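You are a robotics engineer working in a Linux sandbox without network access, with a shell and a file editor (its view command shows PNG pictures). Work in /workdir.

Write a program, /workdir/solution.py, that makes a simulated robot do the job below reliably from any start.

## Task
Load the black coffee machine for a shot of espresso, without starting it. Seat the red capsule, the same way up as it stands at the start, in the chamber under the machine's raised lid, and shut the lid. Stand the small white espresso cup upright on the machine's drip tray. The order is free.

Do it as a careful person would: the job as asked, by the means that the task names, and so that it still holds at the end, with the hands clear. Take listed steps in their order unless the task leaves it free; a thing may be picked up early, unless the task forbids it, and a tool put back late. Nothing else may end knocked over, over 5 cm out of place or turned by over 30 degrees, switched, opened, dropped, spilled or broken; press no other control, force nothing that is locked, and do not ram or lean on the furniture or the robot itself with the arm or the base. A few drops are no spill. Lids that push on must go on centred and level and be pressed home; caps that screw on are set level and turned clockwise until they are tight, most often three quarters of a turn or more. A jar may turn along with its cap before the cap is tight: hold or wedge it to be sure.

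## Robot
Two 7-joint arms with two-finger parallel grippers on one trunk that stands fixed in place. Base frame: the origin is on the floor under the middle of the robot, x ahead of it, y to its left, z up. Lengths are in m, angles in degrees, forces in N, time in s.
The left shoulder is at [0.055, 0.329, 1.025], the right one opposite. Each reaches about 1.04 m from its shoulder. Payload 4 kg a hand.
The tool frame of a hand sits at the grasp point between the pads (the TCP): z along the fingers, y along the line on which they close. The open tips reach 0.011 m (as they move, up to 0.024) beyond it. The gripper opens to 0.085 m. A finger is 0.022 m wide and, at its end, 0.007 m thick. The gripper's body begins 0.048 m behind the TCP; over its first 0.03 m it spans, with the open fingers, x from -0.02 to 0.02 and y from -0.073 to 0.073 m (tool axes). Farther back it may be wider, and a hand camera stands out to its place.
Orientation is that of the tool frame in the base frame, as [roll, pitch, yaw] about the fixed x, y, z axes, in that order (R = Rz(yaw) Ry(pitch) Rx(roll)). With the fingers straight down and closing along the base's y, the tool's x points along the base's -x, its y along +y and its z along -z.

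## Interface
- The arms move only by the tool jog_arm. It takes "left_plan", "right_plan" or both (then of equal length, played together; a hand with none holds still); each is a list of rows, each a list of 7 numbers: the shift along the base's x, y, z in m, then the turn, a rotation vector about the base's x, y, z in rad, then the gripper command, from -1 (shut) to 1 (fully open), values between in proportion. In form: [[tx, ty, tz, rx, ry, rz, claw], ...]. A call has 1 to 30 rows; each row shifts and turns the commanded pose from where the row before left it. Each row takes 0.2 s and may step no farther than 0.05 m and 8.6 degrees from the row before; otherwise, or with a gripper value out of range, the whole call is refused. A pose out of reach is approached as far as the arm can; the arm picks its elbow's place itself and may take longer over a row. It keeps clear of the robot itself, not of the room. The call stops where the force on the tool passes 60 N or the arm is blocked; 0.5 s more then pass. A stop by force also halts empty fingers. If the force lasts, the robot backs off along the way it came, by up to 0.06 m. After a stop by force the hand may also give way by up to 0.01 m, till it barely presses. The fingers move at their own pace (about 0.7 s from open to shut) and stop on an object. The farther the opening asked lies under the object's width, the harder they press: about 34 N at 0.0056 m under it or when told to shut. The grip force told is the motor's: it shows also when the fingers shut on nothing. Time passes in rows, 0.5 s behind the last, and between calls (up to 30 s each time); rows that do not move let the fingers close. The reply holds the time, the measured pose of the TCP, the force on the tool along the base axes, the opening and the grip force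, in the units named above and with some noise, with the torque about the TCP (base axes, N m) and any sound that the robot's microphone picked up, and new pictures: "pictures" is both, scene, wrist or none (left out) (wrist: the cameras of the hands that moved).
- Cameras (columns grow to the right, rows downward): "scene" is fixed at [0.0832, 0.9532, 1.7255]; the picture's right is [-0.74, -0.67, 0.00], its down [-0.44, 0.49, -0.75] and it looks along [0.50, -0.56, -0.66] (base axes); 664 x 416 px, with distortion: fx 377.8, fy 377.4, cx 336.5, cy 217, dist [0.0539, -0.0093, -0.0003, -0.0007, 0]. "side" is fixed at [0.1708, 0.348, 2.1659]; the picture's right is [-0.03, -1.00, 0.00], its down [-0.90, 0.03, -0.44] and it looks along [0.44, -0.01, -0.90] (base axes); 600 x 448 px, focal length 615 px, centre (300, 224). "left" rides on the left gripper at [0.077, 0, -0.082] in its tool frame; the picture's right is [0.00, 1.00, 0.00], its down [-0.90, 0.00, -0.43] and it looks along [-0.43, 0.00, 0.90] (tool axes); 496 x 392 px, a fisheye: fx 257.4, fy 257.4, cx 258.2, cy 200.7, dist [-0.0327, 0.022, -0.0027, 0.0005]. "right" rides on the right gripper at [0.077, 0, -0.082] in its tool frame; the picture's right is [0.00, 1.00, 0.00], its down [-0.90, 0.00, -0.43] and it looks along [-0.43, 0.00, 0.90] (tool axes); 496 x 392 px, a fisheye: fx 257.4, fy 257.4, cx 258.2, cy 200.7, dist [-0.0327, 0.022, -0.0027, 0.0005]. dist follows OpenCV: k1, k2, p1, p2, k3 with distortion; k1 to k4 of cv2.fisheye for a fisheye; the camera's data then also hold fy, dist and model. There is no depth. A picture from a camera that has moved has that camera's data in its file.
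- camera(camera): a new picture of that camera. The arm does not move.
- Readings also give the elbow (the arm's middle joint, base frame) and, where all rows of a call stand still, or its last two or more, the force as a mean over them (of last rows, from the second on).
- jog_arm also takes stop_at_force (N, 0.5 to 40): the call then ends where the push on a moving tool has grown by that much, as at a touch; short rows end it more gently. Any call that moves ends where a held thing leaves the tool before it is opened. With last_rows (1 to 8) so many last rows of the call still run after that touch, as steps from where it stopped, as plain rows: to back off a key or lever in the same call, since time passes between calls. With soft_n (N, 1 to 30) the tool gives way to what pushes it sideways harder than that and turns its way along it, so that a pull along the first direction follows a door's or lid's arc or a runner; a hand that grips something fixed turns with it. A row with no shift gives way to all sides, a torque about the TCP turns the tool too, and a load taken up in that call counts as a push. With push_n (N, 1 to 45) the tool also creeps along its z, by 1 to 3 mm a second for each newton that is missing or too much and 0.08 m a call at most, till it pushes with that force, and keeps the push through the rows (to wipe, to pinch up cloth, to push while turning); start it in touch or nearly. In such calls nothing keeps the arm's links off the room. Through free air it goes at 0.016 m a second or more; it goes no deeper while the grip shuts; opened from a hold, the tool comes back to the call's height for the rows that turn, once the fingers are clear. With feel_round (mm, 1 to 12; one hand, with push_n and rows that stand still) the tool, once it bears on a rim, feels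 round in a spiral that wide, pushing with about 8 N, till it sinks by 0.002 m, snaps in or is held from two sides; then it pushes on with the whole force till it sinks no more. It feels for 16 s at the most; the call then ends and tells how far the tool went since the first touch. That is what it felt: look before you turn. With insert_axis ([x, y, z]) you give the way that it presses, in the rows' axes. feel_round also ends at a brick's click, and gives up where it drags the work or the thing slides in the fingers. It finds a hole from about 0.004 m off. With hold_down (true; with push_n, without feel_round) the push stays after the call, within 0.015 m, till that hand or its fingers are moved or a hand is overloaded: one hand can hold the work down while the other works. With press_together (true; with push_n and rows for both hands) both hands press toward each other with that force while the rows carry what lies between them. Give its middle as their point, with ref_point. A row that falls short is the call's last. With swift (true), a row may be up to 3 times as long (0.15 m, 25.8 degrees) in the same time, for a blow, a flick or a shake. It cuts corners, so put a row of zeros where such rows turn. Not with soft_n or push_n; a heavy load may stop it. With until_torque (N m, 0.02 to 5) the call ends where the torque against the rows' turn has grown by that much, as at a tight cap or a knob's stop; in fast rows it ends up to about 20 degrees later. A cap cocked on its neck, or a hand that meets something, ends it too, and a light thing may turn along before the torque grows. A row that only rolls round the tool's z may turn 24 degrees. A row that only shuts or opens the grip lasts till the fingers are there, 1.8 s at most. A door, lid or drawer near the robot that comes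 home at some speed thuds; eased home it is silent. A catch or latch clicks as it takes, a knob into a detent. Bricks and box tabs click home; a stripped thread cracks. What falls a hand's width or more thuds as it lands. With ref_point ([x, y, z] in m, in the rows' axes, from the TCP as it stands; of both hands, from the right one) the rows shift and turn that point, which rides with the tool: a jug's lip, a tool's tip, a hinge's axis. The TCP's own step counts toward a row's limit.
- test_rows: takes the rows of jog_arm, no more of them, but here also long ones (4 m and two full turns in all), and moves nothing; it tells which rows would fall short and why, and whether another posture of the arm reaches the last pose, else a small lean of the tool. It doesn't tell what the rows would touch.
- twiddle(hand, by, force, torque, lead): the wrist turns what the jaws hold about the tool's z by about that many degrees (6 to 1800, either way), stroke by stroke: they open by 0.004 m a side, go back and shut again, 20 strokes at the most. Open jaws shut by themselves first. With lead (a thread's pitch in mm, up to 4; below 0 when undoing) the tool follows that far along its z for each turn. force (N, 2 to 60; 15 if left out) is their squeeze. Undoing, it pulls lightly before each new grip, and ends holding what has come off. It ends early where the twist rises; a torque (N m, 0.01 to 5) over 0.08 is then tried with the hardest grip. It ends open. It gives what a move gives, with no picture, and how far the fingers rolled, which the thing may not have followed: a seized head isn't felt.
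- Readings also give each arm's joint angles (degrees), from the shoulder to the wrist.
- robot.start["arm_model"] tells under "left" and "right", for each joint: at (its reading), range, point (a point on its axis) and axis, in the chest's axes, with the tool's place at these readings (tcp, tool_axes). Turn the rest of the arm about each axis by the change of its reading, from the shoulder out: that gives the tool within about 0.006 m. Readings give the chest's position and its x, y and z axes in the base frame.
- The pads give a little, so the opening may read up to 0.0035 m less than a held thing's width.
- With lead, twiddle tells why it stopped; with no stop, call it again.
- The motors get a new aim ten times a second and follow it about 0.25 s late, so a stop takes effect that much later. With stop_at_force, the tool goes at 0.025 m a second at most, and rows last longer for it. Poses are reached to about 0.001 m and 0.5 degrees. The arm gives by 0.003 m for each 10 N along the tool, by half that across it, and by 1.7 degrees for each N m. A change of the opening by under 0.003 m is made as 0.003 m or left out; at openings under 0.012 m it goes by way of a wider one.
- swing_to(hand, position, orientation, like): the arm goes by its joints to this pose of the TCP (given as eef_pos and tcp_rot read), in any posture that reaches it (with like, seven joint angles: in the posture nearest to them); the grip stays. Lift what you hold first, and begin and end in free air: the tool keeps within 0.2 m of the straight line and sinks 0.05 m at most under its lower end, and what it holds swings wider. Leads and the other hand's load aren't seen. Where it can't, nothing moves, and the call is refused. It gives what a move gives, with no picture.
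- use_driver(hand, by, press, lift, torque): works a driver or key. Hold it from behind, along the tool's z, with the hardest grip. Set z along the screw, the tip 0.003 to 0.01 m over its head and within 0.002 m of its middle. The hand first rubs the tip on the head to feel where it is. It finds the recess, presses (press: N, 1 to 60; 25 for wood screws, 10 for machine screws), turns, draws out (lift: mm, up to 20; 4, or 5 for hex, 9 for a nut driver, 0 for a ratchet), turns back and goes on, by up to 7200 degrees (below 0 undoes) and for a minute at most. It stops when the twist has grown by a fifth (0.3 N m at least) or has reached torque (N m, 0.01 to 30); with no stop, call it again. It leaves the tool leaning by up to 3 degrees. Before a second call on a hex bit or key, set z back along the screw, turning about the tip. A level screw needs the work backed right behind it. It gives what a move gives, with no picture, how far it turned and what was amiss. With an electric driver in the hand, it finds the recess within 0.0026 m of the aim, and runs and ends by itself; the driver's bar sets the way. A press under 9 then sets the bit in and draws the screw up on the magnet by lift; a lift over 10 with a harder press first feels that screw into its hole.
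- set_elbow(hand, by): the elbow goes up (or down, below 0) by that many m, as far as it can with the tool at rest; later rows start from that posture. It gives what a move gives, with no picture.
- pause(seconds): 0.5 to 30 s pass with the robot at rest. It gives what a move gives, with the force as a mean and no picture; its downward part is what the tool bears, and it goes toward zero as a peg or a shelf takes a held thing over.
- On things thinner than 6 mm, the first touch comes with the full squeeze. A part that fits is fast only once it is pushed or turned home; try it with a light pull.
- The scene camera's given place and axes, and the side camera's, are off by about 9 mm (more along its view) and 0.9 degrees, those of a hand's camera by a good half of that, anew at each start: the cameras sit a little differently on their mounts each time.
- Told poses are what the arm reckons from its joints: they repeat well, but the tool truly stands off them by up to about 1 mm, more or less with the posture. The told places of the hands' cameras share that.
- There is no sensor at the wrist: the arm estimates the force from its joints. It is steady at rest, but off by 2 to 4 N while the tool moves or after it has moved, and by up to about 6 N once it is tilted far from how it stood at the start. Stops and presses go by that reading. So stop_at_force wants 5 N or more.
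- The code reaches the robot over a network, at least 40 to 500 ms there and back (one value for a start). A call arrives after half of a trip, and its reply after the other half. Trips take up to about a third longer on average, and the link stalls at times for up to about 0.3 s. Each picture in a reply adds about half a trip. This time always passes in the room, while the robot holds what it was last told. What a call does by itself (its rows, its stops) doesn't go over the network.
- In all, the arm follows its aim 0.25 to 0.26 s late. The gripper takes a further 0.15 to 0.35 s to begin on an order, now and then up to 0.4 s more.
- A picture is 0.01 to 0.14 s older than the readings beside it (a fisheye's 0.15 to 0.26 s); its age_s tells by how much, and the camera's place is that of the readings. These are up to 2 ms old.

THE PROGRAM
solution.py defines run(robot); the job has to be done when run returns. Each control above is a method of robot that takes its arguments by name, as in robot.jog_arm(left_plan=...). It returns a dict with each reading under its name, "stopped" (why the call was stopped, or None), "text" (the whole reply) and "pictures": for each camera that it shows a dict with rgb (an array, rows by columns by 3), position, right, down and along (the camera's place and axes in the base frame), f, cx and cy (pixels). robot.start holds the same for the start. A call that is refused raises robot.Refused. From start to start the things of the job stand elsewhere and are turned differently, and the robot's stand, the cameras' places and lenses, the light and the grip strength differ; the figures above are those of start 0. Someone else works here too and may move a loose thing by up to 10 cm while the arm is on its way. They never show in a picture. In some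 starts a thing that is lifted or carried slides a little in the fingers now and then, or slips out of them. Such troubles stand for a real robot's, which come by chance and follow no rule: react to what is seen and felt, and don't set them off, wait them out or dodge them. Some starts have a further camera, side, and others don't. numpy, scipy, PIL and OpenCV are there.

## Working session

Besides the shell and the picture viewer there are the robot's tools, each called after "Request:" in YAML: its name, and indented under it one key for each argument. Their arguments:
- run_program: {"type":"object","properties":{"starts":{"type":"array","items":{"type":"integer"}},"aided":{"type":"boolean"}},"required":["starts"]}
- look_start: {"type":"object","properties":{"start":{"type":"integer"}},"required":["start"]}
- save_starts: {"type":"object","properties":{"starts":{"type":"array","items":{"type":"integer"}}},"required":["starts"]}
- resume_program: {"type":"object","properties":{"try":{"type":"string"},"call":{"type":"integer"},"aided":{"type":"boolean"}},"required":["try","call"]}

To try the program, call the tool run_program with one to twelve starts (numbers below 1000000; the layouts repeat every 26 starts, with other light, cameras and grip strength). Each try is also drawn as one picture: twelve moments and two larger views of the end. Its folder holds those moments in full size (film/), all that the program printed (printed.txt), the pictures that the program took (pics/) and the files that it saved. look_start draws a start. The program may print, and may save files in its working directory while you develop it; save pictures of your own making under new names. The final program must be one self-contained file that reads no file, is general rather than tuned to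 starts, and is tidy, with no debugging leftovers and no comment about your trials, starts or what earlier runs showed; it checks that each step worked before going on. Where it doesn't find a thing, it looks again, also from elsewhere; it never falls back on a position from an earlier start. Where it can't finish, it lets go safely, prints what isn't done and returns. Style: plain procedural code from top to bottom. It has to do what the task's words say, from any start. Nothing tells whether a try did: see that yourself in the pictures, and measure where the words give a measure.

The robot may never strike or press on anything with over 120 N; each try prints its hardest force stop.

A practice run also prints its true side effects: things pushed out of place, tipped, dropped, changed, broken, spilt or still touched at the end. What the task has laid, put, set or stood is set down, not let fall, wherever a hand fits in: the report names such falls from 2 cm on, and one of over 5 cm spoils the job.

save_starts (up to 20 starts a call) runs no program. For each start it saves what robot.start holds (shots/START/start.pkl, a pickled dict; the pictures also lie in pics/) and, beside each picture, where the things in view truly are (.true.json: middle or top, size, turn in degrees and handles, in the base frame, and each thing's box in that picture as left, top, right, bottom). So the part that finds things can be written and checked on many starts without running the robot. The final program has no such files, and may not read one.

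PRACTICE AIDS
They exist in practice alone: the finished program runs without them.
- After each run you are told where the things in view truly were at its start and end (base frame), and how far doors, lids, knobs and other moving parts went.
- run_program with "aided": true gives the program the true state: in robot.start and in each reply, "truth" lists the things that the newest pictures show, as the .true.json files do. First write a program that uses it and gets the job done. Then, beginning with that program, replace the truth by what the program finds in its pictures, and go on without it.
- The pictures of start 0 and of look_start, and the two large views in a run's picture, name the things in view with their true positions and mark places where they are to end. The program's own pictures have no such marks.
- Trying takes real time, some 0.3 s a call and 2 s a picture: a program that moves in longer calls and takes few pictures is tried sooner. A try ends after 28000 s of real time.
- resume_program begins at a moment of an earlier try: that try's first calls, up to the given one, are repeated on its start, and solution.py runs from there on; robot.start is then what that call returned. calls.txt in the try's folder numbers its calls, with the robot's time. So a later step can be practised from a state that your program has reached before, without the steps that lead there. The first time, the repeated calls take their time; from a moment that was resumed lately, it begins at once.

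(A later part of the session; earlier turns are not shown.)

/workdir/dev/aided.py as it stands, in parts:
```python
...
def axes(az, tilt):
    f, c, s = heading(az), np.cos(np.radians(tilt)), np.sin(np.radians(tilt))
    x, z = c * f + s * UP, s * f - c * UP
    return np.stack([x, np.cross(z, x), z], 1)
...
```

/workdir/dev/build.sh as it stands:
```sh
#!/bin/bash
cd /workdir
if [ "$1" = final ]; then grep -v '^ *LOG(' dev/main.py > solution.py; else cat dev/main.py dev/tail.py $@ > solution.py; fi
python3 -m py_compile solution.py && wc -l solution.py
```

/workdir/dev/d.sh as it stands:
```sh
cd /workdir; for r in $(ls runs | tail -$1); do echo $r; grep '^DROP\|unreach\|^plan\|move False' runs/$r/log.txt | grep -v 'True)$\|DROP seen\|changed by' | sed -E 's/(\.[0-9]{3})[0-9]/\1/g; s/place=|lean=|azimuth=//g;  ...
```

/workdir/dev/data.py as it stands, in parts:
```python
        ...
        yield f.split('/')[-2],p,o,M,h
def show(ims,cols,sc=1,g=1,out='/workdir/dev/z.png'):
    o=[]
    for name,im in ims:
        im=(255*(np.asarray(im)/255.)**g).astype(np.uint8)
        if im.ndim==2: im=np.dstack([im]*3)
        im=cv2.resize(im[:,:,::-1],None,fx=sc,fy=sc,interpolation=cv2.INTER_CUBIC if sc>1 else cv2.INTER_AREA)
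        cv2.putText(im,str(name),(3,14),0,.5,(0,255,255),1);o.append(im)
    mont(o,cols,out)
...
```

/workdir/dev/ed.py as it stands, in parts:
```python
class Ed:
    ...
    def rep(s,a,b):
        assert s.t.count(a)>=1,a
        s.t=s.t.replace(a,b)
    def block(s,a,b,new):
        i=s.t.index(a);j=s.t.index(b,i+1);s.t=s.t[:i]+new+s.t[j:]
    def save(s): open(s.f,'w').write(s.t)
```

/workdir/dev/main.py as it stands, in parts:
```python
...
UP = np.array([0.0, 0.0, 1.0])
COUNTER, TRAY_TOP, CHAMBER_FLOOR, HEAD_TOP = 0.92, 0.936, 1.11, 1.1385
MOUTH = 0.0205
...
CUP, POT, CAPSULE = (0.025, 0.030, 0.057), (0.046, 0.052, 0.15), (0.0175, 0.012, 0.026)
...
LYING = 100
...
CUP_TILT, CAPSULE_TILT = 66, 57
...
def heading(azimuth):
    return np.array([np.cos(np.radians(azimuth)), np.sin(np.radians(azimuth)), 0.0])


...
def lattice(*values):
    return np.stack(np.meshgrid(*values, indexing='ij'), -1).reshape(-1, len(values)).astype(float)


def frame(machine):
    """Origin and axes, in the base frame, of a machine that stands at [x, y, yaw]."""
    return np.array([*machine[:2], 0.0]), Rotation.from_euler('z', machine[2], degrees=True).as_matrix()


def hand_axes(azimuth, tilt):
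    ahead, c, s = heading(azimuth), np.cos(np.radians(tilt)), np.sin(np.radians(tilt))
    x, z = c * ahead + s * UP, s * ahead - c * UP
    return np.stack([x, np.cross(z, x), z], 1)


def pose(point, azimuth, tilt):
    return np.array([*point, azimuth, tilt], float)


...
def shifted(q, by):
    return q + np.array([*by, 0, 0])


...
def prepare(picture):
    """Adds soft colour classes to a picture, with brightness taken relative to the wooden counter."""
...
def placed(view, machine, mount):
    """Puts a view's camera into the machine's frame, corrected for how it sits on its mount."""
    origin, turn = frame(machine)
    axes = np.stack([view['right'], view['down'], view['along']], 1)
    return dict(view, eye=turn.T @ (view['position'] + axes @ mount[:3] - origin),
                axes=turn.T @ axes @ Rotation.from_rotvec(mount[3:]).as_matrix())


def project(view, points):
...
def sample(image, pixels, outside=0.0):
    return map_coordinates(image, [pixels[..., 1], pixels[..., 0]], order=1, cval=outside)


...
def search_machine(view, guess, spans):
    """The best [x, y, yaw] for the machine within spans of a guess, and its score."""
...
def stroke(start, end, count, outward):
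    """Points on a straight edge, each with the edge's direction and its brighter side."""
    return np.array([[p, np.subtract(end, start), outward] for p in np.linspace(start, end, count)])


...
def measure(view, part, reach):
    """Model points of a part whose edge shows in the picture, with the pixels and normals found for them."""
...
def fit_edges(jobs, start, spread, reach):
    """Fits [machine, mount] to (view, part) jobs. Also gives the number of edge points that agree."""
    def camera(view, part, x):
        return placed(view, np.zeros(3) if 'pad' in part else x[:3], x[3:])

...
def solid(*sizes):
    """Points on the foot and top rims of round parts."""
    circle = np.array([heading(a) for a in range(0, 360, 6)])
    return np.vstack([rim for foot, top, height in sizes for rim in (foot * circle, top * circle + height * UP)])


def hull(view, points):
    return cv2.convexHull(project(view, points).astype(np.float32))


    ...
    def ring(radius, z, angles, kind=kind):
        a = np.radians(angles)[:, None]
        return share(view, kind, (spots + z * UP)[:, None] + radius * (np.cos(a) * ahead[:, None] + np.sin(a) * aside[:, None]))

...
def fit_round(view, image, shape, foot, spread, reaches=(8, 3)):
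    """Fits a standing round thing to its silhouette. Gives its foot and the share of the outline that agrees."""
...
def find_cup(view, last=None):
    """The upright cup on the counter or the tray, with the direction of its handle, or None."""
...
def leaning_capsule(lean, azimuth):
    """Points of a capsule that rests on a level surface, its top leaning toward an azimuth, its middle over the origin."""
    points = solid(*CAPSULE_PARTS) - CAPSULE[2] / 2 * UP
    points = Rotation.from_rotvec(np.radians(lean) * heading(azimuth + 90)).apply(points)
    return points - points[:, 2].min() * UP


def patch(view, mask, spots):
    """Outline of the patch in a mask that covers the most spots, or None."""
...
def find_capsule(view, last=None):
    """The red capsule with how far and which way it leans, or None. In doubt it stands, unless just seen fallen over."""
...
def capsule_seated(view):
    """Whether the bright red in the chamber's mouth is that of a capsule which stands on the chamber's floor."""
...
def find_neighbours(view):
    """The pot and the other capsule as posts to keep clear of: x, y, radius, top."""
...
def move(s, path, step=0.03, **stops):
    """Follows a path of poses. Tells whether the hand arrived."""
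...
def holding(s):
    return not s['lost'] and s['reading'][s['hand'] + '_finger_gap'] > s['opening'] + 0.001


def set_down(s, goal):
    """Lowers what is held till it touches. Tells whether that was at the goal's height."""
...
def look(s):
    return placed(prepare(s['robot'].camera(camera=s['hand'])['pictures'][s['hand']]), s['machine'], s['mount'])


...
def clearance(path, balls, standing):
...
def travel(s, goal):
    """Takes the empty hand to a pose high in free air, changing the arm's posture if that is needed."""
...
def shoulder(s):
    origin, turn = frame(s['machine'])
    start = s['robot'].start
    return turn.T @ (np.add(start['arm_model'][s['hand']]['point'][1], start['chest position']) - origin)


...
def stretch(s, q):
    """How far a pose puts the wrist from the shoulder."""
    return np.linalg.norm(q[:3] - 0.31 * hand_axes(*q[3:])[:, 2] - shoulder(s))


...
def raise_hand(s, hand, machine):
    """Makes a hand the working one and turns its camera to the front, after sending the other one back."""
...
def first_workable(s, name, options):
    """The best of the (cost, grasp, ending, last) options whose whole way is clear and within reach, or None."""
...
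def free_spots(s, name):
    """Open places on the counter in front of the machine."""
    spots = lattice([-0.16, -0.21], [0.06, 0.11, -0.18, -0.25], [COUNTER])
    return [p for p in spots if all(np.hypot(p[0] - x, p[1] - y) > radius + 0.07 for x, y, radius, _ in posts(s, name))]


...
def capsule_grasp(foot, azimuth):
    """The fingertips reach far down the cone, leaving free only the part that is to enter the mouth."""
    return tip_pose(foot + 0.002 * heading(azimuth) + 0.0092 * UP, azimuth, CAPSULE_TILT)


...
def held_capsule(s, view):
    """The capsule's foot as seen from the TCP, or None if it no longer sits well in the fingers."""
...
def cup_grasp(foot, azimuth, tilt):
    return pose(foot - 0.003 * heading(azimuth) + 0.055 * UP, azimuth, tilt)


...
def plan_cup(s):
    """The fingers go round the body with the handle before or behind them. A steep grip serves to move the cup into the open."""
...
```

```bash
cd /workdir/dev; PYTHONPATH=. python3 - <<'EOF'
from ed import Ed
e=Ed()
R=e.rep
R('''def wrap(angle):''','''def unit(vectors):
    return vectors / (np.linalg.norm(vectors, axis=-1, keepdims=True) + 1e-12)


def wrap(angle):''')
R('''    panel = lattice([.08, .16], [0], [.98, 1.04, 1.1]) @ turn.T + (spots + 0.061 * np.sign(side)[:, None] * turn[:, 1])[:, None]
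''','''    flanks = spots + 0.061 * np.sign(side)[:, None] * turn[:, 1]
    panel = flanks[:, None] + lattice([.08, .16], [0], [.98, 1.04, 1.1]) @ turn.T
''')
R('''        xs, ys, yaws = [middle + np.arange(-span, span + step / 2, step) for middle, span, step in zip(guess, spans, steps)]
''','''        xs, ys, yaws = [at + np.arange(-span, span + step / 2, step) for at, span, step in zip(guess, spans, steps)]
''')
R('''        weight = score * (score > 0.8 * score.max()) * (np.linalg.norm(spots - spots[score.max(0).argmax()], axis=1) < 0.05)
        guess, spans = np.array([*(weight.sum(0) @ spots[:, :2]), weight.sum(1) @ yaws]) / weight.sum(), [0.024, 0.024, 12]
''','''        near_best = np.linalg.norm(spots - spots[score.max(0).argmax()], axis=1) < 0.05
        weight = score * (score > 0.8 * score.max()) * near_best
        guess = np.array([*(weight.sum(0) @ spots[:, :2]), weight.sum(1) @ yaws]) / weight.sum()
        spans = [0.024, 0.024, 12]
''')
R('''        return np.vstack([stroke([x, -.014, HEAD_TOP], [x, .014, HEAD_TOP], 8, [x, 0, 0]) for x in (-.0196, .0214)]
                         + [stroke([-.014, k * MOUTH, HEAD_TOP], [.014, k * MOUTH, HEAD_TOP], 8, [0, k, 0]) for k in (-1, 1)])
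''','''        ends = [stroke([x, -.014, HEAD_TOP], [x, .014, HEAD_TOP], 8, [x, 0, 0]) for x in (-.0196, .0214)]
        sides = [stroke([-.014, y, HEAD_TOP], [.014, y, HEAD_TOP], 8, [0, np.sign(y), 0]) for y in (-MOUTH, MOUTH)]
        return np.vstack(ends + sides)
''')
R('''    normals = (project(view, points + 0.01 * along) - pixels)[:, ::-1] * [1, -1]
    normals *= (np.sign(((project(view, points + 0.001 * outward) - pixels) * normals).sum(1)) / np.linalg.norm(normals, axis=1))[:, None]
''','''    normals = across(project(view, points + 0.01 * along) - pixels, project(view, points + 0.001 * outward) - pixels)
''')
R('''        normals = (np.roll(pixels, -1, 0) - np.roll(pixels, 1, 0))[:, ::-1] * [1, -1]
        normals *= (np.sign(((pixels - pixels.mean(0)) * normals).sum(1)) / np.linalg.norm(normals, axis=1))[:, None]
''','''        normals = across(np.roll(pixels, -1, 0) - np.roll(pixels, 1, 0), pixels - pixels.mean(0))
''')
R('''def best_shift(image, pixels, normals, reach):''','''def across(along, outward):
    """Unit normals to directions in a picture, each on its outward side."""
    normals = unit(along[:, ::-1] * [1, -1])
    return normals * np.sign((normals * outward).sum(1))[:, None]


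def best_shift(image, pixels, normals, reach):''')
R('''    across = np.linspace(-MOUTH, MOUTH, 21)
    blob = patch(view, view['redness'] > 0.2, lattice(across, across, [HEAD_TOP]))
''','''    width = np.linspace(-MOUTH, MOUTH, 21)
    blob = patch(view, view['redness'] > 0.2, lattice(width, width, [HEAD_TOP]))
''')
R('''    good = (rise > 0) & (sample(view['shade'], outer) - sample(view['shade'], inner) > 0.25) & (sample(view['dark'], inner) > 0.5)
''','''    contrast = sample(view['shade'], outer) - sample(view['shade'], inner)
    good = (rise > 0) & (contrast > 0.25) & (sample(view['dark'], inner) > 0.5)
''')
R('''        seen = [measure(camera(view, part, x), part, (28 if 'pad' in part else reach) if wide else 3) for view, part in jobs]
''','''        seen = [measure(camera(view, part, x), part, (28 if 'pad' in part else reach) if wide else 3)
                for view, part in jobs]
''')
R('''    ahead = (spots - view['eye']) * [1, 1, 0]
    ahead /= np.linalg.norm(ahead, axis=1)[:, None] + 1e-9
    aside = np.cross(UP, ahead)
''','''    ahead = unit((spots - view['eye']) * [1, 1, 0])[:, None]
    aside = np.cross(UP, ahead)
''')
R('''(spots + z * UP)[:, None] + radius * (np.cos(a) * ahead[:, None] + np.sin(a) * aside[:, None]))''','''(spots + z * UP)[:, None] + radius * (np.cos(a) * ahead + np.sin(a) * aside))''')
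R('''    for inside in (ring(foot - 0.004, 0.002, around, 'wood'), *[ring(foot / 3, height / 2, around, k) for k in ('wood', 'dark')]):
        score = score * (1 - 0.4 * inside)
''','''    for radius, z, other in ((foot - 0.004, 0.002, 'wood'), (foot / 3, height / 2, 'wood'), (foot / 3, height / 2, 'dark')):
        score = score * (1 - 0.4 * ring(radius, z, around, other))
'''.replace("for radius, z, other in ((foot - 0.004, 0.002, 'wood'), (foot / 3, height / 2, 'wood'), (foot / 3, height / 2, 'dark')):","for r, z, other in ((foot - 0.004, 0.002, 'wood'), (foot / 3, height / 2, 'wood'), (foot / 3, height / 2, 'dark')):").replace("ring(radius, z, around, other)","ring(r, z, around, other)"))
R('''        white = [sample(view['white'], project(view, points + d * heading(angle + 90))).sum() for d in (-.002, .002, -.014, .014)]
''','''        white = [sample(view['white'], project(view, points + aside * heading(angle + 90))).sum()
                 for aside in (-.002, .002, -.014, .014)]
''')
R('''    foot, agree = max((fit_round(view, view['blue'], solid(CUP), guess, [0.01, 0.01, 1e-5]) for guess in guesses), key=lambda fit: fit[1])
''','''    fits = [fit_round(view, view['blue'], solid(CUP), guess, [0.01, 0.01, 1e-5]) for guess in guesses]
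    foot, agree = max(fits, key=lambda fit: fit[1])
''')
R('''"""Points of a capsule that rests on a level surface, its top leaning toward an azimuth, its middle over the origin."""''','''"""Points of a capsule that rests with its middle over the origin, its top leaning toward an azimuth."""''')
R('''"""The red capsule with how far and which way it leans, or None. In doubt it stands, unless just seen fallen over."""''','''"""The red capsule with how far and which way it leans, or None. In doubt it stands, unless just seen lying."""''')
R('''    shown = [cv2.intersectConvexConvex(mouth, hull(view, solid(CAPSULE) + foot))[1] for foot in lattice(play, play, [CHAMBER_FLOOR])]
''','''    shown = [cv2.intersectConvexConvex(mouth, hull(view, solid(CAPSULE) + foot))[1]
             for foot in lattice(play, play, [CHAMBER_FLOOR])]
''')
R('''    reading, hand = s['reading'], s['hand']
    return np.array(reading[hand + '_eef_pos']), Rotation.from_euler('xyz', reading[hand + '_tcp_rot'], degrees=True).as_matrix()
''','''    point, angles = s['reading'][s['hand'] + '_eef_pos'], s['reading'][s['hand'] + '_tcp_rot']
    return np.array(point), Rotation.from_euler('xyz', angles, degrees=True).as_matrix()
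''')
R('''    side = np.array([[0, y + .003, .008, .009], [0, y + .003, -.008, .009], [0, y + .012, -.026, .015], [0, y + .012, -.045, .018],
                     [0, .048, -.066, .02], [0, .017, -.068, .02], [.065, .024, -.154, .023]])
''','''    side = np.array([[0, y + .003, .008, .009], [0, y + .003, -.008, .009], [0, y + .012, -.026, .015],
                     [0, y + .012, -.045, .018], [0, .048, -.066, .02], [0, .017, -.068, .02], [.065, .024, -.154, .023]])
'''.replace("[0, .017, -.068, .02], [.065","[0, .017, -.068, .02],\n                     [.065"))
R('''        known += [(*foot[:2], CUP[1], foot[2] + CUP[2]), (*(foot + 0.05 * heading(s['cup']['azimuth']))[:2], 0.017, foot[2] + 0.05)]
''','''        handle = foot + 0.05 * heading(s['cup']['azimuth'])
        known += [(*foot[:2], CUP[1], foot[2] + CUP[2]), (*handle[:2], 0.017, foot[2] + 0.05)]
''')
R('''        known.append((*s['capsule']['place'][:2], 0.021, s['capsule']['place'][2] + (0.036 if s['capsule']['lean'] else CAPSULE[2])))
''','''        foot = s['capsule']['place']
        known.append((*foot[:2], 0.021, foot[2] + (0.036 if s['capsule']['lean'] else CAPSULE[2])))
''')
R('''(-.22, 0), (-.22, .02), (0, .06), (-.22, .06), (-.28, 0), (-.3, .15)):''','''(-.22, 0), (-.22, .02),
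                       (0, .06), (-.22, .06), (-.28, 0), (-.3, .15)):''')
R('''    origin, turn = frame(s['machine'])
    try:
        s['reading'] = s['robot'].swing_to(hand=s['hand'], position=(origin + turn @ goal[:3]).tolist(),
                                           orientation=Rotation.from_matrix(turn @ hand_axes(*goal[3:])).as_euler('xyz', degrees=True).tolist())
''','''    origin, turn = frame(s['machine'])
    point = origin + turn @ goal[:3]
    angles = Rotation.from_matrix(turn @ hand_axes(*goal[3:])).as_euler('xyz', degrees=True)
    try:
        s['reading'] = s['robot'].swing_to(hand=s['hand'], position=point.tolist(), orientation=angles.tolist())
''')
R('''    if not (raise_hand(s, 'left' if guess[1] > 0 else 'right', guess) and travel(s, pose([-0.3, 0, 1.22], s['front'], 55))):
''','''    hand = 'left' if guess[1] > 0 else 'right'
    if not (raise_hand(s, hand, guess) and travel(s, pose([-0.3, 0, 1.22], s['front'], 55))):
''')
R('''        in_tool = dict(view, position=axes.T @ (view['position'] - point), **{k: axes.T @ view[k] for k in ('right', 'down', 'along')})
''','''        in_tool = dict(view, position=axes.T @ (view['position'] - point),
                       **{key: axes.T @ view[key] for key in ('right', 'down', 'along')})
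''')
R('''        guess, score = search_machine(prepare(robot.camera(camera=camera)['pictures'][camera]), [0.72, 0, 0], [0.42, 0.9, 80])
''','''        view = prepare(robot.camera(camera=camera)['pictures'][camera])
        guess, score = search_machine(view, [0.72, 0, 0], [0.42, 0.9, 80])
''')
R('''    for i, (x, y, turn, tilt) in enumerate(((-.36, -.06, 0, 45), (-.33, .14, 0, 35), (-.33, -.24, 0, 35), (-.22, .14, -20, 45), (-.22, -.26, 10, 45))):
''','''    places = (-.36, -.06, 0, 45), (-.33, .14, 0, 35), (-.33, -.24, 0, 35), (-.22, .14, -20, 45), (-.22, -.26, 10, 45)
    for i, (x, y, turn, tilt) in enumerate(places):
''')
R('''    parts = [(0.03 * UP, 0.031), (0.028 * UP + 0.045 * heading(thing['azimuth']), 0.023)] if name == 'cup' else [(0.014 * UP, 0.018)]
''','''    parts = {'cup': [(0.03 * UP, 0.031), (0.028 * UP + 0.045 * heading(thing['azimuth']), 0.023)],
             'capsule': [(0.014 * UP, 0.018)]}[name]
''')
R('''        if min(room, clearance(ending[:1], balls, others)) > 0.003 and max(stretch(s, hover), stretch(s, ending[0])) < 0.725:
''','''        clear = min(room, clearance(ending[:1], balls, others)) > 0.003
        if clear and max(stretch(s, hover), stretch(s, ending[0])) < 0.725:
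''')
R('''            return dict(way=way, hover=hover, grasp=grasp, lifted=lifted, carry=carry + ending[1:-1], goal=ending[-1], last=last, balls=balls)
''','''            return dict(way=way, hover=hover, grasp=grasp, lifted=lifted, carry=carry + ending[1:-1],
                        goal=ending[-1], last=last, balls=balls)
''')
R('''    """The best of the (cost, grasp, ending, last) options whose whole way is clear and within reach, or None."""
''','''    """The best option whose whole way is clear and within reach, or None.

    An option is its cost, the grasp, the poses that end the carry, and whether these lead to the thing's last place.
    """
''')
e.block('def plan_capsule(s):','def held_capsule(s, view):','''def ways_to_chamber(s):
    """Options for a standing capsule. It is raised to the chamber's height before the machine, or where it stands."""
    place, options = s['capsule']['place'], []
    goal = capsule_grasp((HEAD_TOP - 0.009) * UP, s['front'])
    for cost, x, y in ((0, -0.13, 0.04), (100, min(place[0], -0.13), place[1])):
        ending = [shifted(goal, way) for way in ([x, y, -0.165], [x + 0.01, y, 0.02], [-0.05, 0, 0.023], [0, 0, 0])]
        options += [(cost, capsule_grasp(place, azimuth), ending, True) for azimuth in range(-90, 91, 10)]
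    return options


def capsule_holds(lean, towards):
    """Each: its cost, a point up the capsule's axis, its place on the pads, the azimuth, the tilt before and after."""
    edge, tip, face, holds = [-0.011, 0, 0.013], [0, 0, 0.023], [0, 0, 0.015], []
    if lean == LYING:
        for azimuth in towards + np.array([-360, 0, 360]):
            holds += [(cost, 0.008, edge, azimuth, *tilts) for cost, *tilts in ((0, -10, 63), (15, 5, 66), (30, 15, 70))]
            holds += [(cost, 0.009, tip, azimuth + 180, *tilts) for cost, *tilts in ((0, 60, -10), (15, 66, 6))]
    for azimuth in range(-90, 91, 15):
        if lean == 0:
            holds += [(300, 0.009, tip, azimuth, tilt, tilt) for tilt in (0, 20)]
        elif lean == LYING:
            askew = abs((towards - azimuth + 45) % 90 - 45)
            holds += [(300 + 4 * askew, 0.011, face, azimuth, tilt, tilt) for tilt in (25, 55)]
        else:
            holds += [(0, 0, face, azimuth, *tilts) for tilts in ((60, 8), (8, 63))]
    return holds


def ways_to_counter(s):
    """Options that turn a fallen capsule toward upright, or move one that is hemmed in into the open."""
    place, lean, towards = (s['capsule'][key] for key in ('place', 'lean', 'azimuth'))
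    flange = place + leaning_capsule(lean, towards)[:60].mean(0)
    axis = np.cos(np.radians(lean)) * UP + np.sin(np.radians(lean)) * heading(towards)
    options = []
    for spot in free_spots(s, 'capsule'):
        helps = np.linalg.norm(spot - shoulder(s)) < 0.66 and np.linalg.norm(spot - place) > 0.04
        for cost, along, on_pads, azimuth, tilt, final_tilt in capsule_holds(lean, towards):
            point, turned = flange + along * axis, tilt != final_tilt
            target = spot + (0.018 if turned else point[2] - place[2]) * UP
            grasp = pose(point - hand_axes(azimuth, tilt) @ on_pads, azimuth, tilt)
            goal = pose(target - hand_axes(s['front'], final_tilt) @ on_pads, s['front'], final_tilt)
            if (turned or helps) and abs(azimuth) < (250 if tilt <= 5 else 100):
                options.append((cost, grasp, [shifted(goal, 0.05 * UP), shifted(goal, 0.01 * UP), goal], False))
    return options


def plan_capsule(s):
    direct = s['capsule']['lean'] == 0 and first_workable(s, 'capsule', ways_to_chamber(s))
    return direct or first_workable(s, 'capsule', ways_to_counter(s))


''')
R('''    return foot - q[:3] if holding(s) and agree > 0.3 and (np.abs(foot - expected) < [0.007, 0.007, 0.016]).all() else None
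''','''    sits_well = agree > 0.3 and (np.abs(foot - expected) < [0.007, 0.007, 0.016]).all()
    return foot - q[:3] if holding(s) and sits_well else None
''')
R('''    view = look(s)
    fit, agree = fit_edges([(view, 'mouth')], np.r_[s['machine'], s['mount']], np.r_[0.005, 0.005, 1e-3, np.full(6, 1e-6)], 8)
''','''    view, spread = look(s), np.r_[0.005, 0.005, 1e-3, np.full(6, 1e-6)]
    fit, agree = fit_edges([(view, 'mouth')], np.r_[s['machine'], s['mount']], spread, 8)
''')
R('''    for turn in (-15, 10):
        if travel(s, pose(1.19 * UP - 0.1 * heading(s['front'] + turn), s['front'] + turn, 57)) and capsule_seated(look(s)):
''','''    for azimuth in (s['front'] - 15, s['front'] + 10):
        if travel(s, pose(1.19 * UP - 0.1 * heading(azimuth), azimuth, 57)) and capsule_seated(look(s)):
''')
R('''    return bool(cup) and cup['place'][2] > TRAY_TOP - 0.003 and -0.032 < cup['place'][0] < 0.01 and abs(cup['place'][1]) < 0.015
''','''    if cup is None:
        return False
    x, y, z = cup['place']
    return z > TRAY_TOP - 0.003 and -0.032 < x < 0.01 and abs(y) < 0.015
''')
R('''"""The fingers go round the body with the handle before or behind them. A steep grip serves to move the cup into the open."""''','''"""The fingers go round the body, the handle before or behind them. A steep grip moves the cup into the open."""''')
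R('''        if abs(azimuth) < 100:
            options.append((60 * (abs(twist) < 30), cup_grasp(foot, azimuth, CUP_TILT), [shifted(goal, [-0.11, 0, 0.015]), goal], True))
''','''        if abs(azimuth) < 100:
            ending = [shifted(goal, [-0.11, 0, 0.015]), goal]
            options.append((60 * (abs(twist) < 30), cup_grasp(foot, azimuth, CUP_TILT), ending, True))
''')
R('''            options.append((130, cup_grasp(foot, azimuth, 25), [shifted(goal, 0.04 * UP), shifted(goal, 0.01 * UP), goal], False))
''','''            ending = [shifted(goal, 0.04 * UP), shifted(goal, 0.01 * UP), goal]
            options.append((130, cup_grasp(foot, azimuth, 25), ending, False))
''')
R('''    if not (agree > 0.35 and np.linalg.norm(foot - expected) < 0.015 and move(s, [shifted(goal, [-0.09, 0, 0.014]), shifted(goal, 0.012 * UP)], 0.005, stop_at_force=10)
            and holding(s) and set_down(s, goal)):
''','''    sits_well = agree > 0.35 and np.linalg.norm(foot - expected) < 0.015
    way_in = [shifted(goal, [-0.09, 0, 0.014]), shifted(goal, 0.012 * UP)]
    if not (sits_well and move(s, way_in, 0.005, stop_at_force=10) and holding(s) and set_down(s, goal)):
''')
R('''"""The shut fingertips on the lid's tab, with the lid at an angle. High up, the hand lies flatter to stay under the cupboard."""''','''"""The shut fingertips on the tab of the lid at an angle. High up, the hand lies flatter to clear the cupboard."""''')
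R('''    left = [text for done, text in ((stood, 'the cup does not stand on the tray'), (seated, 'the capsule is not seated'),
                                    (shut, 'the lid is not shut')) if not done]
    print('Not done: ' + '; '.join(left) + '.' if left else 'Done: cup on the tray, capsule seated, lid shut.')
''','''    steps = {'the cup is not on the tray': stood, 'the capsule is not seated': seated, 'the lid is not shut': shut}
    undone = [text for text, done in steps.items() if not done]
    print('Not done: ' + '; '.join(undone) + '.' if undone else 'Done: cup on the tray, capsule seated, lid shut.')
''')
e.save()
EOF
awk 'length > 120 && !/LOG\(/ {print FNR":"$0}' main.py; grep -n 'def plan_capsule' -A8 main.py; cat ed.py
```

```text
821:            holds += [(cost, 0.008, edge, azimuth, *tilts) for cost, *tilts in ((0, -10, 63), (15, 5, 66), (30, 15, 70))]
852:def plan_capsule(s):
853-    direct = s['capsule']['lean'] == 0 and first_workable(s, 'capsule', ways_to_chamber(s))
854-    return direct or first_workable(s, 'capsule', ways_to_counter(s))
855-
856-
857-def held_capsule(s, view):
858-    """The capsule's foot as seen from the TCP, or None if it no longer sits well in the fingers."""
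859-    q = here(s)
860-    expected = q[:3] - capsule_grasp(np.zeros(3), q[3])[:3]
class Ed:
    def __init__(s,f='/workdir/dev/main.py'): s.f=f; s.t=open(f).read()
    def rep(s,a,b):
        assert s.t.count(a)>=1,a
        s.t=s.t.replace(a,b)
    def block(s,a,b,new):
        i=s.t.index(a);j=s.t.index(b,i+1);s.t=s.t[:i]+new+s.t[j:]
    def save(s): open(s.f,'w').write(s.t)
```

```bash
cd /workdir/dev; PYTHONPATH=. python3 - <<'EOF'
from ed import Ed
e=Ed()
e.rep('''            holds += [(cost, 0.008, edge, azimuth, *tilts) for cost, *tilts in ((0, -10, 63), (15, 5, 66), (30, 15, 70))]
            holds += [(cost, 0.009, tip, azimuth + 180, *tilts) for cost, *tilts in ((0, 60, -10), (15, 66, 6))]
''','''            holds += [(0, 0.008, edge, azimuth, -10, 63), (15, 0.008, edge, azimuth, 5, 66),
                      (30, 0.008, edge, azimuth, 15, 70),
                      (0, 0.009, tip, azimuth + 180, 60, -10), (15, 0.009, tip, azimuth + 180, 66, 6)]
''')
e.save()
EOF
cat > t15.py <<'EOF'
import pickle, numpy as np, glob, types
def load(f):
    m=types.ModuleType('m'); m.LOG=lambda *a:None; exec(open(f).read(), m.__dict__); return m
A,B=load('main_v027.py'),load('main.py')
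def diff(a,b):
    if a is None or b is None: return 0 if a is b else 9
    if isinstance(a,dict): return max(diff(a[k],b[k]) for k in a)
    if isinstance(a,(list,tuple)):
        return 9 if len(a)!=len(b) else max([diff(x,y) for x,y in zip(a,b)]+[0])
    return float(np.abs(np.asarray(a,float)-np.asarray(b,float)).max())
worst={}
def note(k,a,b): worst[k]=max(worst.get(k,0),diff(a,b))
st=pickle.load(open('/workdir/shots/1/start.pkl','rb'))
note('search',*[m.search_machine(m.prepare(st['pictures']['scene']),[0.72,0,0],[0.42,0.9,80]) for m in (A,B)])
for f in ['../runs/027_start14/pics.pkl','../runs/027_start4/pics.pkl']+sorted(glob.glob('../runs/02[0-6]*/pics.pkl'))[:3]:
    for p in pickle.load(open(f,'rb'))[:16]:
        v=A.placed(A.prepare(p['pic']),p['machine'],p['mount'])
        if p['tag']=='survey':
            for fn in ('find_cup','find_capsule','find_neighbours'): note(fn,*[getattr(m,fn)(v) for m in (A,B)])
            res=[]
            for m in (A,B):
                m.reachable=lambda s,p:True; m.here=lambda s:p['here']; m.shoulder=lambda s:np.array([-.65,-.1,1.1])
                s=dict(front=8.,failed=[],neighbours=m.find_neighbours(v),cup=m.find_cup(v),capsule=m.find_capsule(v))
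                res.append((s['capsule'] and m.plan_capsule(s), s['cup'] and m.plan_cup(s)))
            note('plans',*res)
        if p['tag']=='measure_machine':
            note('edges',*[m.fit_edges([(v,'mouth'),(v,'tray')],np.r_[p['machine'],np.zeros(6)],np.r_[.05,.05,20,m.MOUNT_SPREAD],18) for m in (A,B)])
        if p['tag']=='seat_capsule': note('seated',*[m.capsule_seated(v) for m in (A,B)])
print(worst)
EOF
time python3 t15.py
```

```text
{'search': 0, 'edges': 8.632339264402766e-06, 'find_cup': 1.517827530328475e-11, 'find_capsule': 0, 'find_neighbours': 0, 'plans': 1.517827530328475e-11, 'seated': 0}
real	0m28.572s
user	0m27.068s
sys	0m1.633s
```

```bash
cd /workdir; bash dev/build.sh dev/x5.py
```

```text
1139 solution.py
```

Request:
run_program:
  starts: [1,11]
  aided: true

```text
start 1: the program ran to its end; ended at 358 s after 201 calls; force stops 0; side effects: none; picture: runs/028_start1/film.png
truly, at the start (base frame, m): coffee capsule middle [0.8, -0.276, 0.933], turned -109.0 degrees; capsule chamber top [0.849, -0.453, 1.11], turned -45.0 degrees; capsule lid middle [0.874, -0.478, 1.195], turned to 62.0 degrees (shut 0.0, open 80.0); espresso cup middle [0.571, -0.556, 0.949], turned -52.0 degrees; coffee machine drip tray top [0.843, -0.447, 0.936], turned -45.0 degrees; coffee capsule middle [0.682, -0.371, 0.933], turned -45.0 degrees; hob power key middle [0.374, -0.65, 0.926], slid to -0.0 (shut 0.0, open 0.002); oven mode dial middle [0.374, -0.565, 0.82], turned to 0.0 degrees (shut 0.0, open 270.0); hob minus key middle [0.346, -0.678, 0.926], slid to -0.0 (shut 0.0, open 0.002); hob plus key middle [0.317, -0.706, 0.926], slid to -0.0 (shut 0.0, open 0.002); used capsule pot middle [0.739, -0.534, 0.995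], turned -45.0 degrees
truly, at the end (base frame, m): coffee capsule middle [0.587, -0.498, 0.936], turned 179.0 degrees; capsule chamber top [0.849, -0.453, 1.11], turned -45.0 degrees; capsule lid middle [0.874, -0.478, 1.195], turned to 62.0 degrees (shut 0.0, open 80.0); espresso cup middle [0.57, -0.557, 0.949], turned -51.0 degrees; coffee machine drip tray top [0.843, -0.447, 0.936], turned -45.0 degrees; used capsule pot middle [0.739, -0.534, 0.995], turned -45.0 degrees; coffee capsule middle [0.679, -0.372, 0.933], turned -44.0 degrees; hob power key middle [0.374, -0.65, 0.926], slid to -0.0 (shut 0.0, open 0.002); kitchen roll middle [0.799, -0.658, 1.04], turned -45.0 degrees; kitchen roll holder middle [0.799, -0.658, 1.057], turned -45.0 degrees; oven mode dial middle [0.374, -0.565, 0.82], turned to 0.0 degrees (shut 0.0, open 270.0); hob minus key middle [0.346, -0.678, 0.926], slid to -0.0 (shut 0.0, open 0.002); hob plus key middle [0.317, -0.706, 0.926], slid to -0.0 (shut 0.0, open 0.002); capsule coffee machine middle [0.928, -0.532, 1.03], turned -135.0 degrees; coffee key middle [0.919, -0.523, 1.137], slid to -0.0 (shut 0.0, open 0.002); slotted spoon middle [0.81, -0.799, 1.067], turned -90.0 degrees
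truly, parts that move: capsule lid turns from 0 (shut) to 80 (open) degrees: 62 at the start, 62 to 62 on the way, 62 at the end; hob power key slides from 0 (shut) to 2 (open) mm: -0 at the start, -0 to -0 on the way, -0 at the end; oven mode dial turns from 0 (shut) to 270 (open) degrees: 0 at the start, 0 to 0 on the way, 0 at the end; hob minus key slides from 0 (shut) to 2 (open) mm: -0 at the start, -0 to -0 on the way, -0 at the end; hob plus key slides from 0 (shut) to 2 (open) mm: -0 at the start, -0 to -0 on the way, -0 at the end; microwave power dial turns from 0 (shut) to 180 (open) degrees: 180 at the start, 180 to 180 on the way, 180 at the end; microwave timer dial turns from 0 (shut) to 300 (open) degrees: -0 at the start, -0 to -0 on the way, -0 at the end; coffee key slides from 0 (shut) to 2 (open) mm: -0 at the start, -0 to -0 on the way, -0 at the end

start 11: the program ran to its end; ended at 713 s after 384 calls; force stops 0; side effects: none; picture: runs/028_start11/film.png
truly, at the start (base frame, m): coffee capsule middle [0.784, -0.185, 0.933], turned 167.0 degrees; capsule chamber top [0.814, -0.347, 1.11], turned -45.0 degrees; capsule lid middle [0.839, -0.372, 1.195], turned to 62.0 degrees (shut 0.0, open 80.0); espresso cup middle [0.575, -0.385, 0.949], turned -61.0 degrees; coffee machine drip tray top [0.808, -0.341, 0.936], turned -45.0 degrees; hob power key middle [0.339, -0.544, 0.926], slid to -0.0 (shut 0.0, open 0.002); hob minus key middle [0.31, -0.572, 0.926], slid to -0.0 (shut 0.0, open 0.002); oven mode dial middle [0.338, -0.459, 0.82], turned to 0.0 degrees (shut 0.0, open 270.0); coffee capsule middle [0.647, -0.265, 0.933], turned -45.0 degrees; hob plus key middle [0.282, -0.6, 0.926], slid to -0.0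 (shut 0.0, open 0.002); used capsule pot middle [0.704, -0.428, 0.995], turned -45.0 degrees; hob one zone key middle [0.24, -0.643, 0.926], slid to -0.0 (shut 0.0, open 0.002); hob two zone key middle [0.211, -0.671, 0.926], slid to -0.0 (shut 0.0, open 0.002)
truly, at the end (base frame, m): coffee capsule middle [0.53, -0.413, 0.933], turned 175.0 degrees; capsule chamber top [0.814, -0.347, 1.11], turned -45.0 degrees; capsule lid middle [0.839, -0.372, 1.195], turned to 62.0 degrees (shut 0.0, open 80.0); espresso cup middle [0.78, -0.175, 0.949], turned -84.0 degrees; coffee machine drip tray top [0.808, -0.341, 0.936], turned -45.0 degrees; used capsule pot middle [0.704, -0.428, 0.995], turned -45.0 degrees; coffee capsule middle [0.647, -0.265, 0.933], turned -45.0 degrees; hob power key middle [0.339, -0.544, 0.926], slid to -0.0 (shut 0.0, open 0.002); oven mode dial middle [0.338, -0.459, 0.82], turned to 0.0 degrees (shut 0.0, open 270.0); kitchen roll middle [0.764, -0.552, 1.04], turned -45.0 degrees; kitchen roll holder middle [0.764, -0.552, 1.057], turned -45.0 degrees; hob minus key middle [0.31, -0.572, 0.926], slid to -0.0 (shut 0.0, open 0.002); hob plus key middle [0.282, -0.6, 0.926], slid to -0.0 (shut 0.0, open 0.002); capsule coffee machine middle [0.893, -0.426, 1.03], turned -135.0 degrees; hob one zone key middle [0.24, -0.643, 0.926], slid to -0.0 (shut 0.0, open 0.002); slotted spoon middle [0.774, -0.693, 1.067], turned -90.0 degrees
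truly, parts that move: capsule lid turns from 0 (shut) to 80 (open) degrees: 62 at the start, 62 to 62 on the way, 62 at the end; hob power key slides from 0 (shut) to 2 (open) mm: -0 at the start, -0 to -0 on the way, -0 at the end; hob minus key slides from 0 (shut) to 2 (open) mm: -0 at the start, -0 to -0 on the way, -0 at the end; oven mode dial turns from 0 (shut) to 270 (open) degrees: 0 at the start, 0 to 0 on the way, 0 at the end; hob plus key slides from 0 (shut) to 2 (open) mm: -0 at the start, -0 to -0 on the way, -0 at the end; hob one zone key slides from 0 (shut) to 2 (open) mm: -0 at the start, -0 to -0 on the way, -0 at the end; hob two zone key slides from 0 (shut) to 2 (open) mm: -0 at the start, -0 to -0 on the way, -0 at the end; microwave power dial turns from 0 (shut) to 180 (open) degrees: 180 at the start, 180 to 180 on the way, 180 at the end
```

```bash
cd /workdir; bash dev/d.sh 2
```

```text
028_start1
  1 DROP -> ([-0.155,-0.025,0.936] 100) 150
  1 plan capsule {[-0.154,-0.024,0.92] 100 150} ([-0.156,-0.031,0.949,60.0,25.0] [-0.216,-0.181,0.949,16.142,25.0] False)
  1 DROP stood True ([-0.213,-0.18,0.935] 100)
  1 plan capsule {[-0.212,-0.180,0.92] 100 90} ([-0.212,-0.172,0.947,90.0,-10.0] [-0.166,0.058,0.953,16.142,63.0] False)
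  1 DROP stood True ([-0.166,0.055,0.933] 0)
  1 DROP -> ([-0.212,-0.207,0.936] 100) -37
  1 plan capsule {[-0.210,-0.207,0.92] 100 -40} ([-0.204,-0.213,0.947,-40.0,-10.0] [-0.166,0.058,0.953,16.142,63.0] False)
  1 DROP stood True ([-0.161,0.059,0.933] 0)
  1 DROP -> ([-0.153,-0.151,0.936] 100) -95
  1 plan capsule {[-0.152,-0.151,0.92] 100 -110} ([-0.155,-0.158,0.947,-110.0,-10.0] [-0.166,0.058,0.953,16.142,63.0] False)
  1 DROP stood True ([-0.161,0.058,0.933] 0)
  1 DROP -> ([-0.154,-0.217,0.936] 100) -94
  1 plan capsule {[-0.152,-0.218,0.92] 100 -90} ([-0.152,-0.226,0.947,-90.0,-10.0] [-0.166,0.058,0.953,16.142,63.0] False)
  1 DROP pick failed
  1 plan capsule {[-0.152,-0.218,0.92] 100 -90} ([-0.152,-0.226,0.947,-90.0,-10.0] [-0.166,0.058,0.953,16.142,63.0] False)
  1 DROP pick failed
  1 plan capsule {[-0.152,-0.218,0.92] 100 -90} ([-0.152,-0.226,0.947,-90.0,-10.0] [-0.166,0.058,0.953,16.142,63.0] False)
  1 DROP pick failed
  1 plan capsule {[-0.152,-0.218,0.92] 100 -90} ([-0.152,-0.226,0.947,-90.0,-10.0] [-0.166,0.058,0.953,16.142,63.0] False)
  1 DROP pick failed
028_start11
  1   unreachable [-0.159,0.055,0.965,-108.420,-15.0]
  1 DROP -> ([-0.192,0.02,0.936] 100) -67
  1 plan capsule {[-0.190,0.018,0.92] 100 -60} ([-0.186,0.011,0.947,-60.0,-10.0] [-0.166,0.057,0.953,19.519,63.0] False)
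  1 DROP stood True ([-0.162,0.059,0.933] 0)
  1   unreachable [-0.190,0.063,0.965,-122.861,-8.0]
  1 DROP -> ([-0.213,-0.002,0.936] 100) -11
  1 plan capsule {[-0.211,-0.002,0.92] 100 -10} ([-0.203,-0.003,0.947,-10.0,-10.0] [-0.166,0.057,0.953,19.519,63.0] False)
  1 DROP stood True ([-0.162,0.059,0.933] 0)
  1   unreachable [-0.156,0.072,0.965,-94.794,-15.0]
  1 DROP -> ([-0.214,-0.249,0.936] 100) 107
  2 plan capsule {[-0.213,-0.252,0.92] 100 -140} ([-0.219,-0.257,0.947,-140.0,-10.0] [-0.166,0.057,0.953,19.519,63.0] False)
  1 DROP pick failed
  2 plan capsule {[-0.213,-0.252,0.92] 100 -140} ([-0.219,-0.257,0.947,-140.0,-10.0] [-0.166,0.057,0.953,19.519,63.0] False)
  1 DROP pick failed
  1 plan capsule {[-0.212,-0.248,0.92] 100 100} ([-0.213,-0.244,0.950,100.0,5.0] [-0.167,0.057,0.953,19.519,66.0] False)
  1 DROP stood True ([-0.164,0.059,0.933] 0)
  1   unreachable [-0.150,0.058,0.965,-130.262,-15.0]
  1 DROP -> ([-0.151,-0.017,0.935] 100) -66
  1 DROP no plan {[-0.150,-0.018,0.92] 100 -60} False
  5 plan cup {[-0.157,-0.191,0.92] 0 -12.0} ([-0.159,-0.192,0.975,23.0,25.0] [-0.163,-0.179,0.975,-5.0,25.0] False)
  1 DROP cup False
  1 plan capsule {[-0.150,-0.018,0.92] 100 -60} ([-0.157,-0.019,0.949,30.0,25.0] [-0.166,-0.182,0.949,19.519,25.0] False)
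  1 DROP stood True ([-0.161,-0.182,0.935] 100)
  1 plan capsule {[-0.159,-0.181,0.92] 100 -70} ([-0.156,-0.189,0.947,-70.0,-10.0] [-0.166,-0.182,0.953,19.519,63.0] False)
  1 DROP stood True ([-0.16,-0.181,0.933] 0)
  1 DROP -> ([-0.187,-0.188,0.936] 100) 104
  1 plan capsule {[-0.185,-0.188,0.92] 100 100} ([-0.187,-0.180,0.947,100.0,-10.0] [-0.166,-0.182,0.953,19.519,63.0] False)
  1 DROP stood True ([-0.163,-0.18,0.933] 0)
  1 DROP -> ([-0.177,-0.185,0.936] 100) 173
  1 plan capsule {[-0.174,-0.185,0.92] 100 -180} ([-0.190,-0.185,0.947,0.0,60.0] [-0.156,-0.248,0.960,19.519,-10.0] False)
  1 DROP stood True ([-0.155,-0.247,0.933] 0)
  1 DROP -> ([-0.196,-0.151,0.936] 100) -112
  1 plan capsule {[-0.194,-0.151,0.92] 100 -120} ([-0.202,-0.164,0.947,60.0,60.0] [-0.156,-0.248,0.960,19.519,-10.0] False)
  1 DROP stood True ([-0.155,-0.247,0.933] 0)
```

```bash
cd /workdir; grep -v '^ *$' runs/028_start1/log.txt | grep -v '^white\|^teal' | cut -c1-220 | tail -46 | head -32; echo; grep -n -A7 'place=\[-0.21[23].,-0.25[12].,0.92\] lean=100 azimuth=-140} (\[-0.2' runs/028_start11/log.txt | grep -v 'white\|teal' | cut -c1-220 | head -40
```

```text
  look 28 survey (capsule [-0.1539,-0.217,0.923] -136 100) (chamber [-0.0003,-0.0001,1.11] 0 None) (cup [-0.1437,-0.2687,0.92] -6 0)
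cup [-0.1407,-0.2711,0.92] 0.9583
capsule (0.9405 [-0.1526,-0.2186,0.92] 100 -90) (0.84 0.88) 0.9405
DROP seen {place=[-0.1526,-0.2186,0.92] lean=100 azimuth=-90} ([-0.154,-0.217,0.936] 100)
  grip 0.06 0.0604 0.0 
plan capsule {place=[-0.1526,-0.2186,0.92] lean=100 azimuth=-90} ([-0.1526,-0.2268,0.9472,-90.0,-10.0] [-0.1663,0.0582,0.9537,16.1425,63.0] False)
  move True [-0.153,-0.23,0.997,-90.0,-10.0] err [0.2,-0.3,0.9,-0.3,0.4]  [-12,32,20,72,-20,75,-100] (-0.1 -1.0 -0.8) 0.0604 310.0 
  look 29 look_for (capsule [-0.1539,-0.217,0.923] -136 100) (chamber [-0.0003,-0.0001,1.11] 0 None) (cup [-0.1437,-0.2687,0.92] -6 0)
capsule (0.4647 [-0.1536,-0.2025,0.92] 100 -20) (0.44 0.38) 0.4647
DROP pick failed
  grip 0.085 0.0851 0.0 
  move True [-0.36,-0.06,1.21,16.143,45.0] err [-0.8,1.2,0.2,0.0,0.4]  [36,5,4,87,41,67,-71] (-1.3 0.0 -1.5) 0.0851 317.3 
  look 30 survey (capsule [-0.1539,-0.217,0.923] -136 100) (chamber [-0.0003,-0.0001,1.11] 0 None) (cup [-0.1437,-0.2687,0.92] -6 0)
cup [-0.1407,-0.2709,0.92] 1.0
capsule (0.9479 [-0.1524,-0.2183,0.92] 100 -90) (0.84 0.89) 0.9479
DROP seen {place=[-0.1524,-0.2183,0.92] lean=100 azimuth=-90} ([-0.154,-0.217,0.936] 100)
  grip 0.06 0.0604 0.1 
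plan capsule {place=[-0.1524,-0.2183,0.92] lean=100 azimuth=-90} ([-0.1524,-0.2265,0.9472,-90.0,-10.0] [-0.1663,0.0582,0.9537,16.1425,63.0] False)
  move True [-0.152,-0.23,0.997,-90.0,-10.0] err [-0.6,-0.7,-0.0,-0.1,-0.0]  [-12,32,21,73,-21,74,-99] (-0.8 -0.9 -0.7) 0.0604 325.9 
  look 31 look_for (capsule [-0.1539,-0.217,0.923] -136 100) (chamber [-0.0003,-0.0001,1.11] 0 None) (cup [-0.1437,-0.2687,0.92] -6 0)
capsule (0.4443 [-0.1551,-0.2008,0.92] 100 -10) (0.42 0.37) 0.4443
DROP pick failed
  grip 0.085 0.0851 0.0 
  move True [-0.36,-0.06,1.21,16.143,45.0] err [0.4,-0.1,-0.2,0.0,0.0]  [37,5,5,86,41,67,-70] (-0.4 -0.7 -1.1) 0.0851 333.2 
  look 32 survey (capsule [-0.1539,-0.217,0.923] -136 100) (chamber [-0.0003,-0.0001,1.11] 0 None) (cup [-0.1437,-0.2687,0.92] -6 0)
cup [-0.1407,-0.2709,0.92] 0.9792
capsule (0.9224 [-0.1525,-0.2188,0.92] 100 -90) (0.84 0.87) 0.9224
DROP seen {place=[-0.1525,-0.2188,0.92] lean=100 azimuth=-90} ([-0.154,-0.217,0.936] 100)
  grip 0.06 0.0604 0.0 
plan capsule {place=[-0.1525,-0.2188,0.92] lean=100 azimuth=-90} ([-0.1525,-0.2269,0.9472,-90.0,-10.0] [-0.1663,0.0582,0.9537,16.1425,63.0] False)
  move True [-0.153,-0.23,0.997,-90.0,-10.0] err [-0.7,-0.3,0.4,-0.2,-0.3]  [-13,32,20,73,-21,74,-99] (0.2 -0.8 -0.7) 0.0604 341.6 
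  look 33 look_for (capsule [-0.1539,-0.217,0.923] -136 100) (chamber [-0.0003,-0.0001,1.11] 0 None) (cup [-0.1437,-0.2687,0.92] -6 0)

153:DROP seen {place=[-0.2131,-0.2527,0.92] lean=100 azimuth=-140} ([-0.214,-0.249,0.936] 100)
154-  grip 0.06 0.0605 0.1 
155:plan capsule {place=[-0.2131,-0.2527,0.92] lean=100 azimuth=-140} ([-0.2194,-0.2579,0.9472,-140.0,-10.0] [-0.1662,0.0578,0.9537,19.5192,63.0] False)
156-  move True [-0.222,-0.26,0.997,-140.0,-10.0] err [-1.1,0.7,0.6,0.0,-0.1]  [2,10,10,105,-2,54,-176] (1.9 0.5 -3.3) 0.0605 226.4 
157-  look 21 look_for (capsule [-0.2137,-0.2489,0.923] 168 100) (chamber [-0.0004,0.0003,1.11] 0 None) (cup [-0.1606,-0.1901,0.92] -11 0)
158-capsule (1.0608 [-0.2149,-0.2494,0.92] 100 110) (0.8 0.83) 1.0608
159-plan capsule {place=[-0.2149,-0.2494,0.92] lean=100 azimuth=110} None
160-DROP pick failed
161-  grip 0.085 0.0851 0.1 
162-  move True [-0.36,-0.06,1.21,19.519,45.0] err [-0.4,-0.7,-0.1,-0.4,0.0]  [34,11,-17,81,47,79,-82] (-0.3 2.7 -5.1) 0.0851 236.8 
```

```bash
cd /workdir; python3 - <<'EOF'
import pickle, numpy as np, cv2, types
m=types.ModuleType('m'); m.LOG=lambda *a:None; exec(open('dev/main.py').read(), m.__dict__)
P=pickle.load(open('runs/028_start1/pics.pkl','rb'))
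ims=[]
for i in (28,29):
    p=P[i]; v=m.prepare(p['pic'])
    ims.append(np.hstack([p['pic']['rgb'], np.repeat((v['red']*255).astype(np.uint8)[...,None],3,2)]))
cv2.imwrite('dev/z.png', np.vstack(ims)[...,::-1])
EOF
```

```text
(no output)
```

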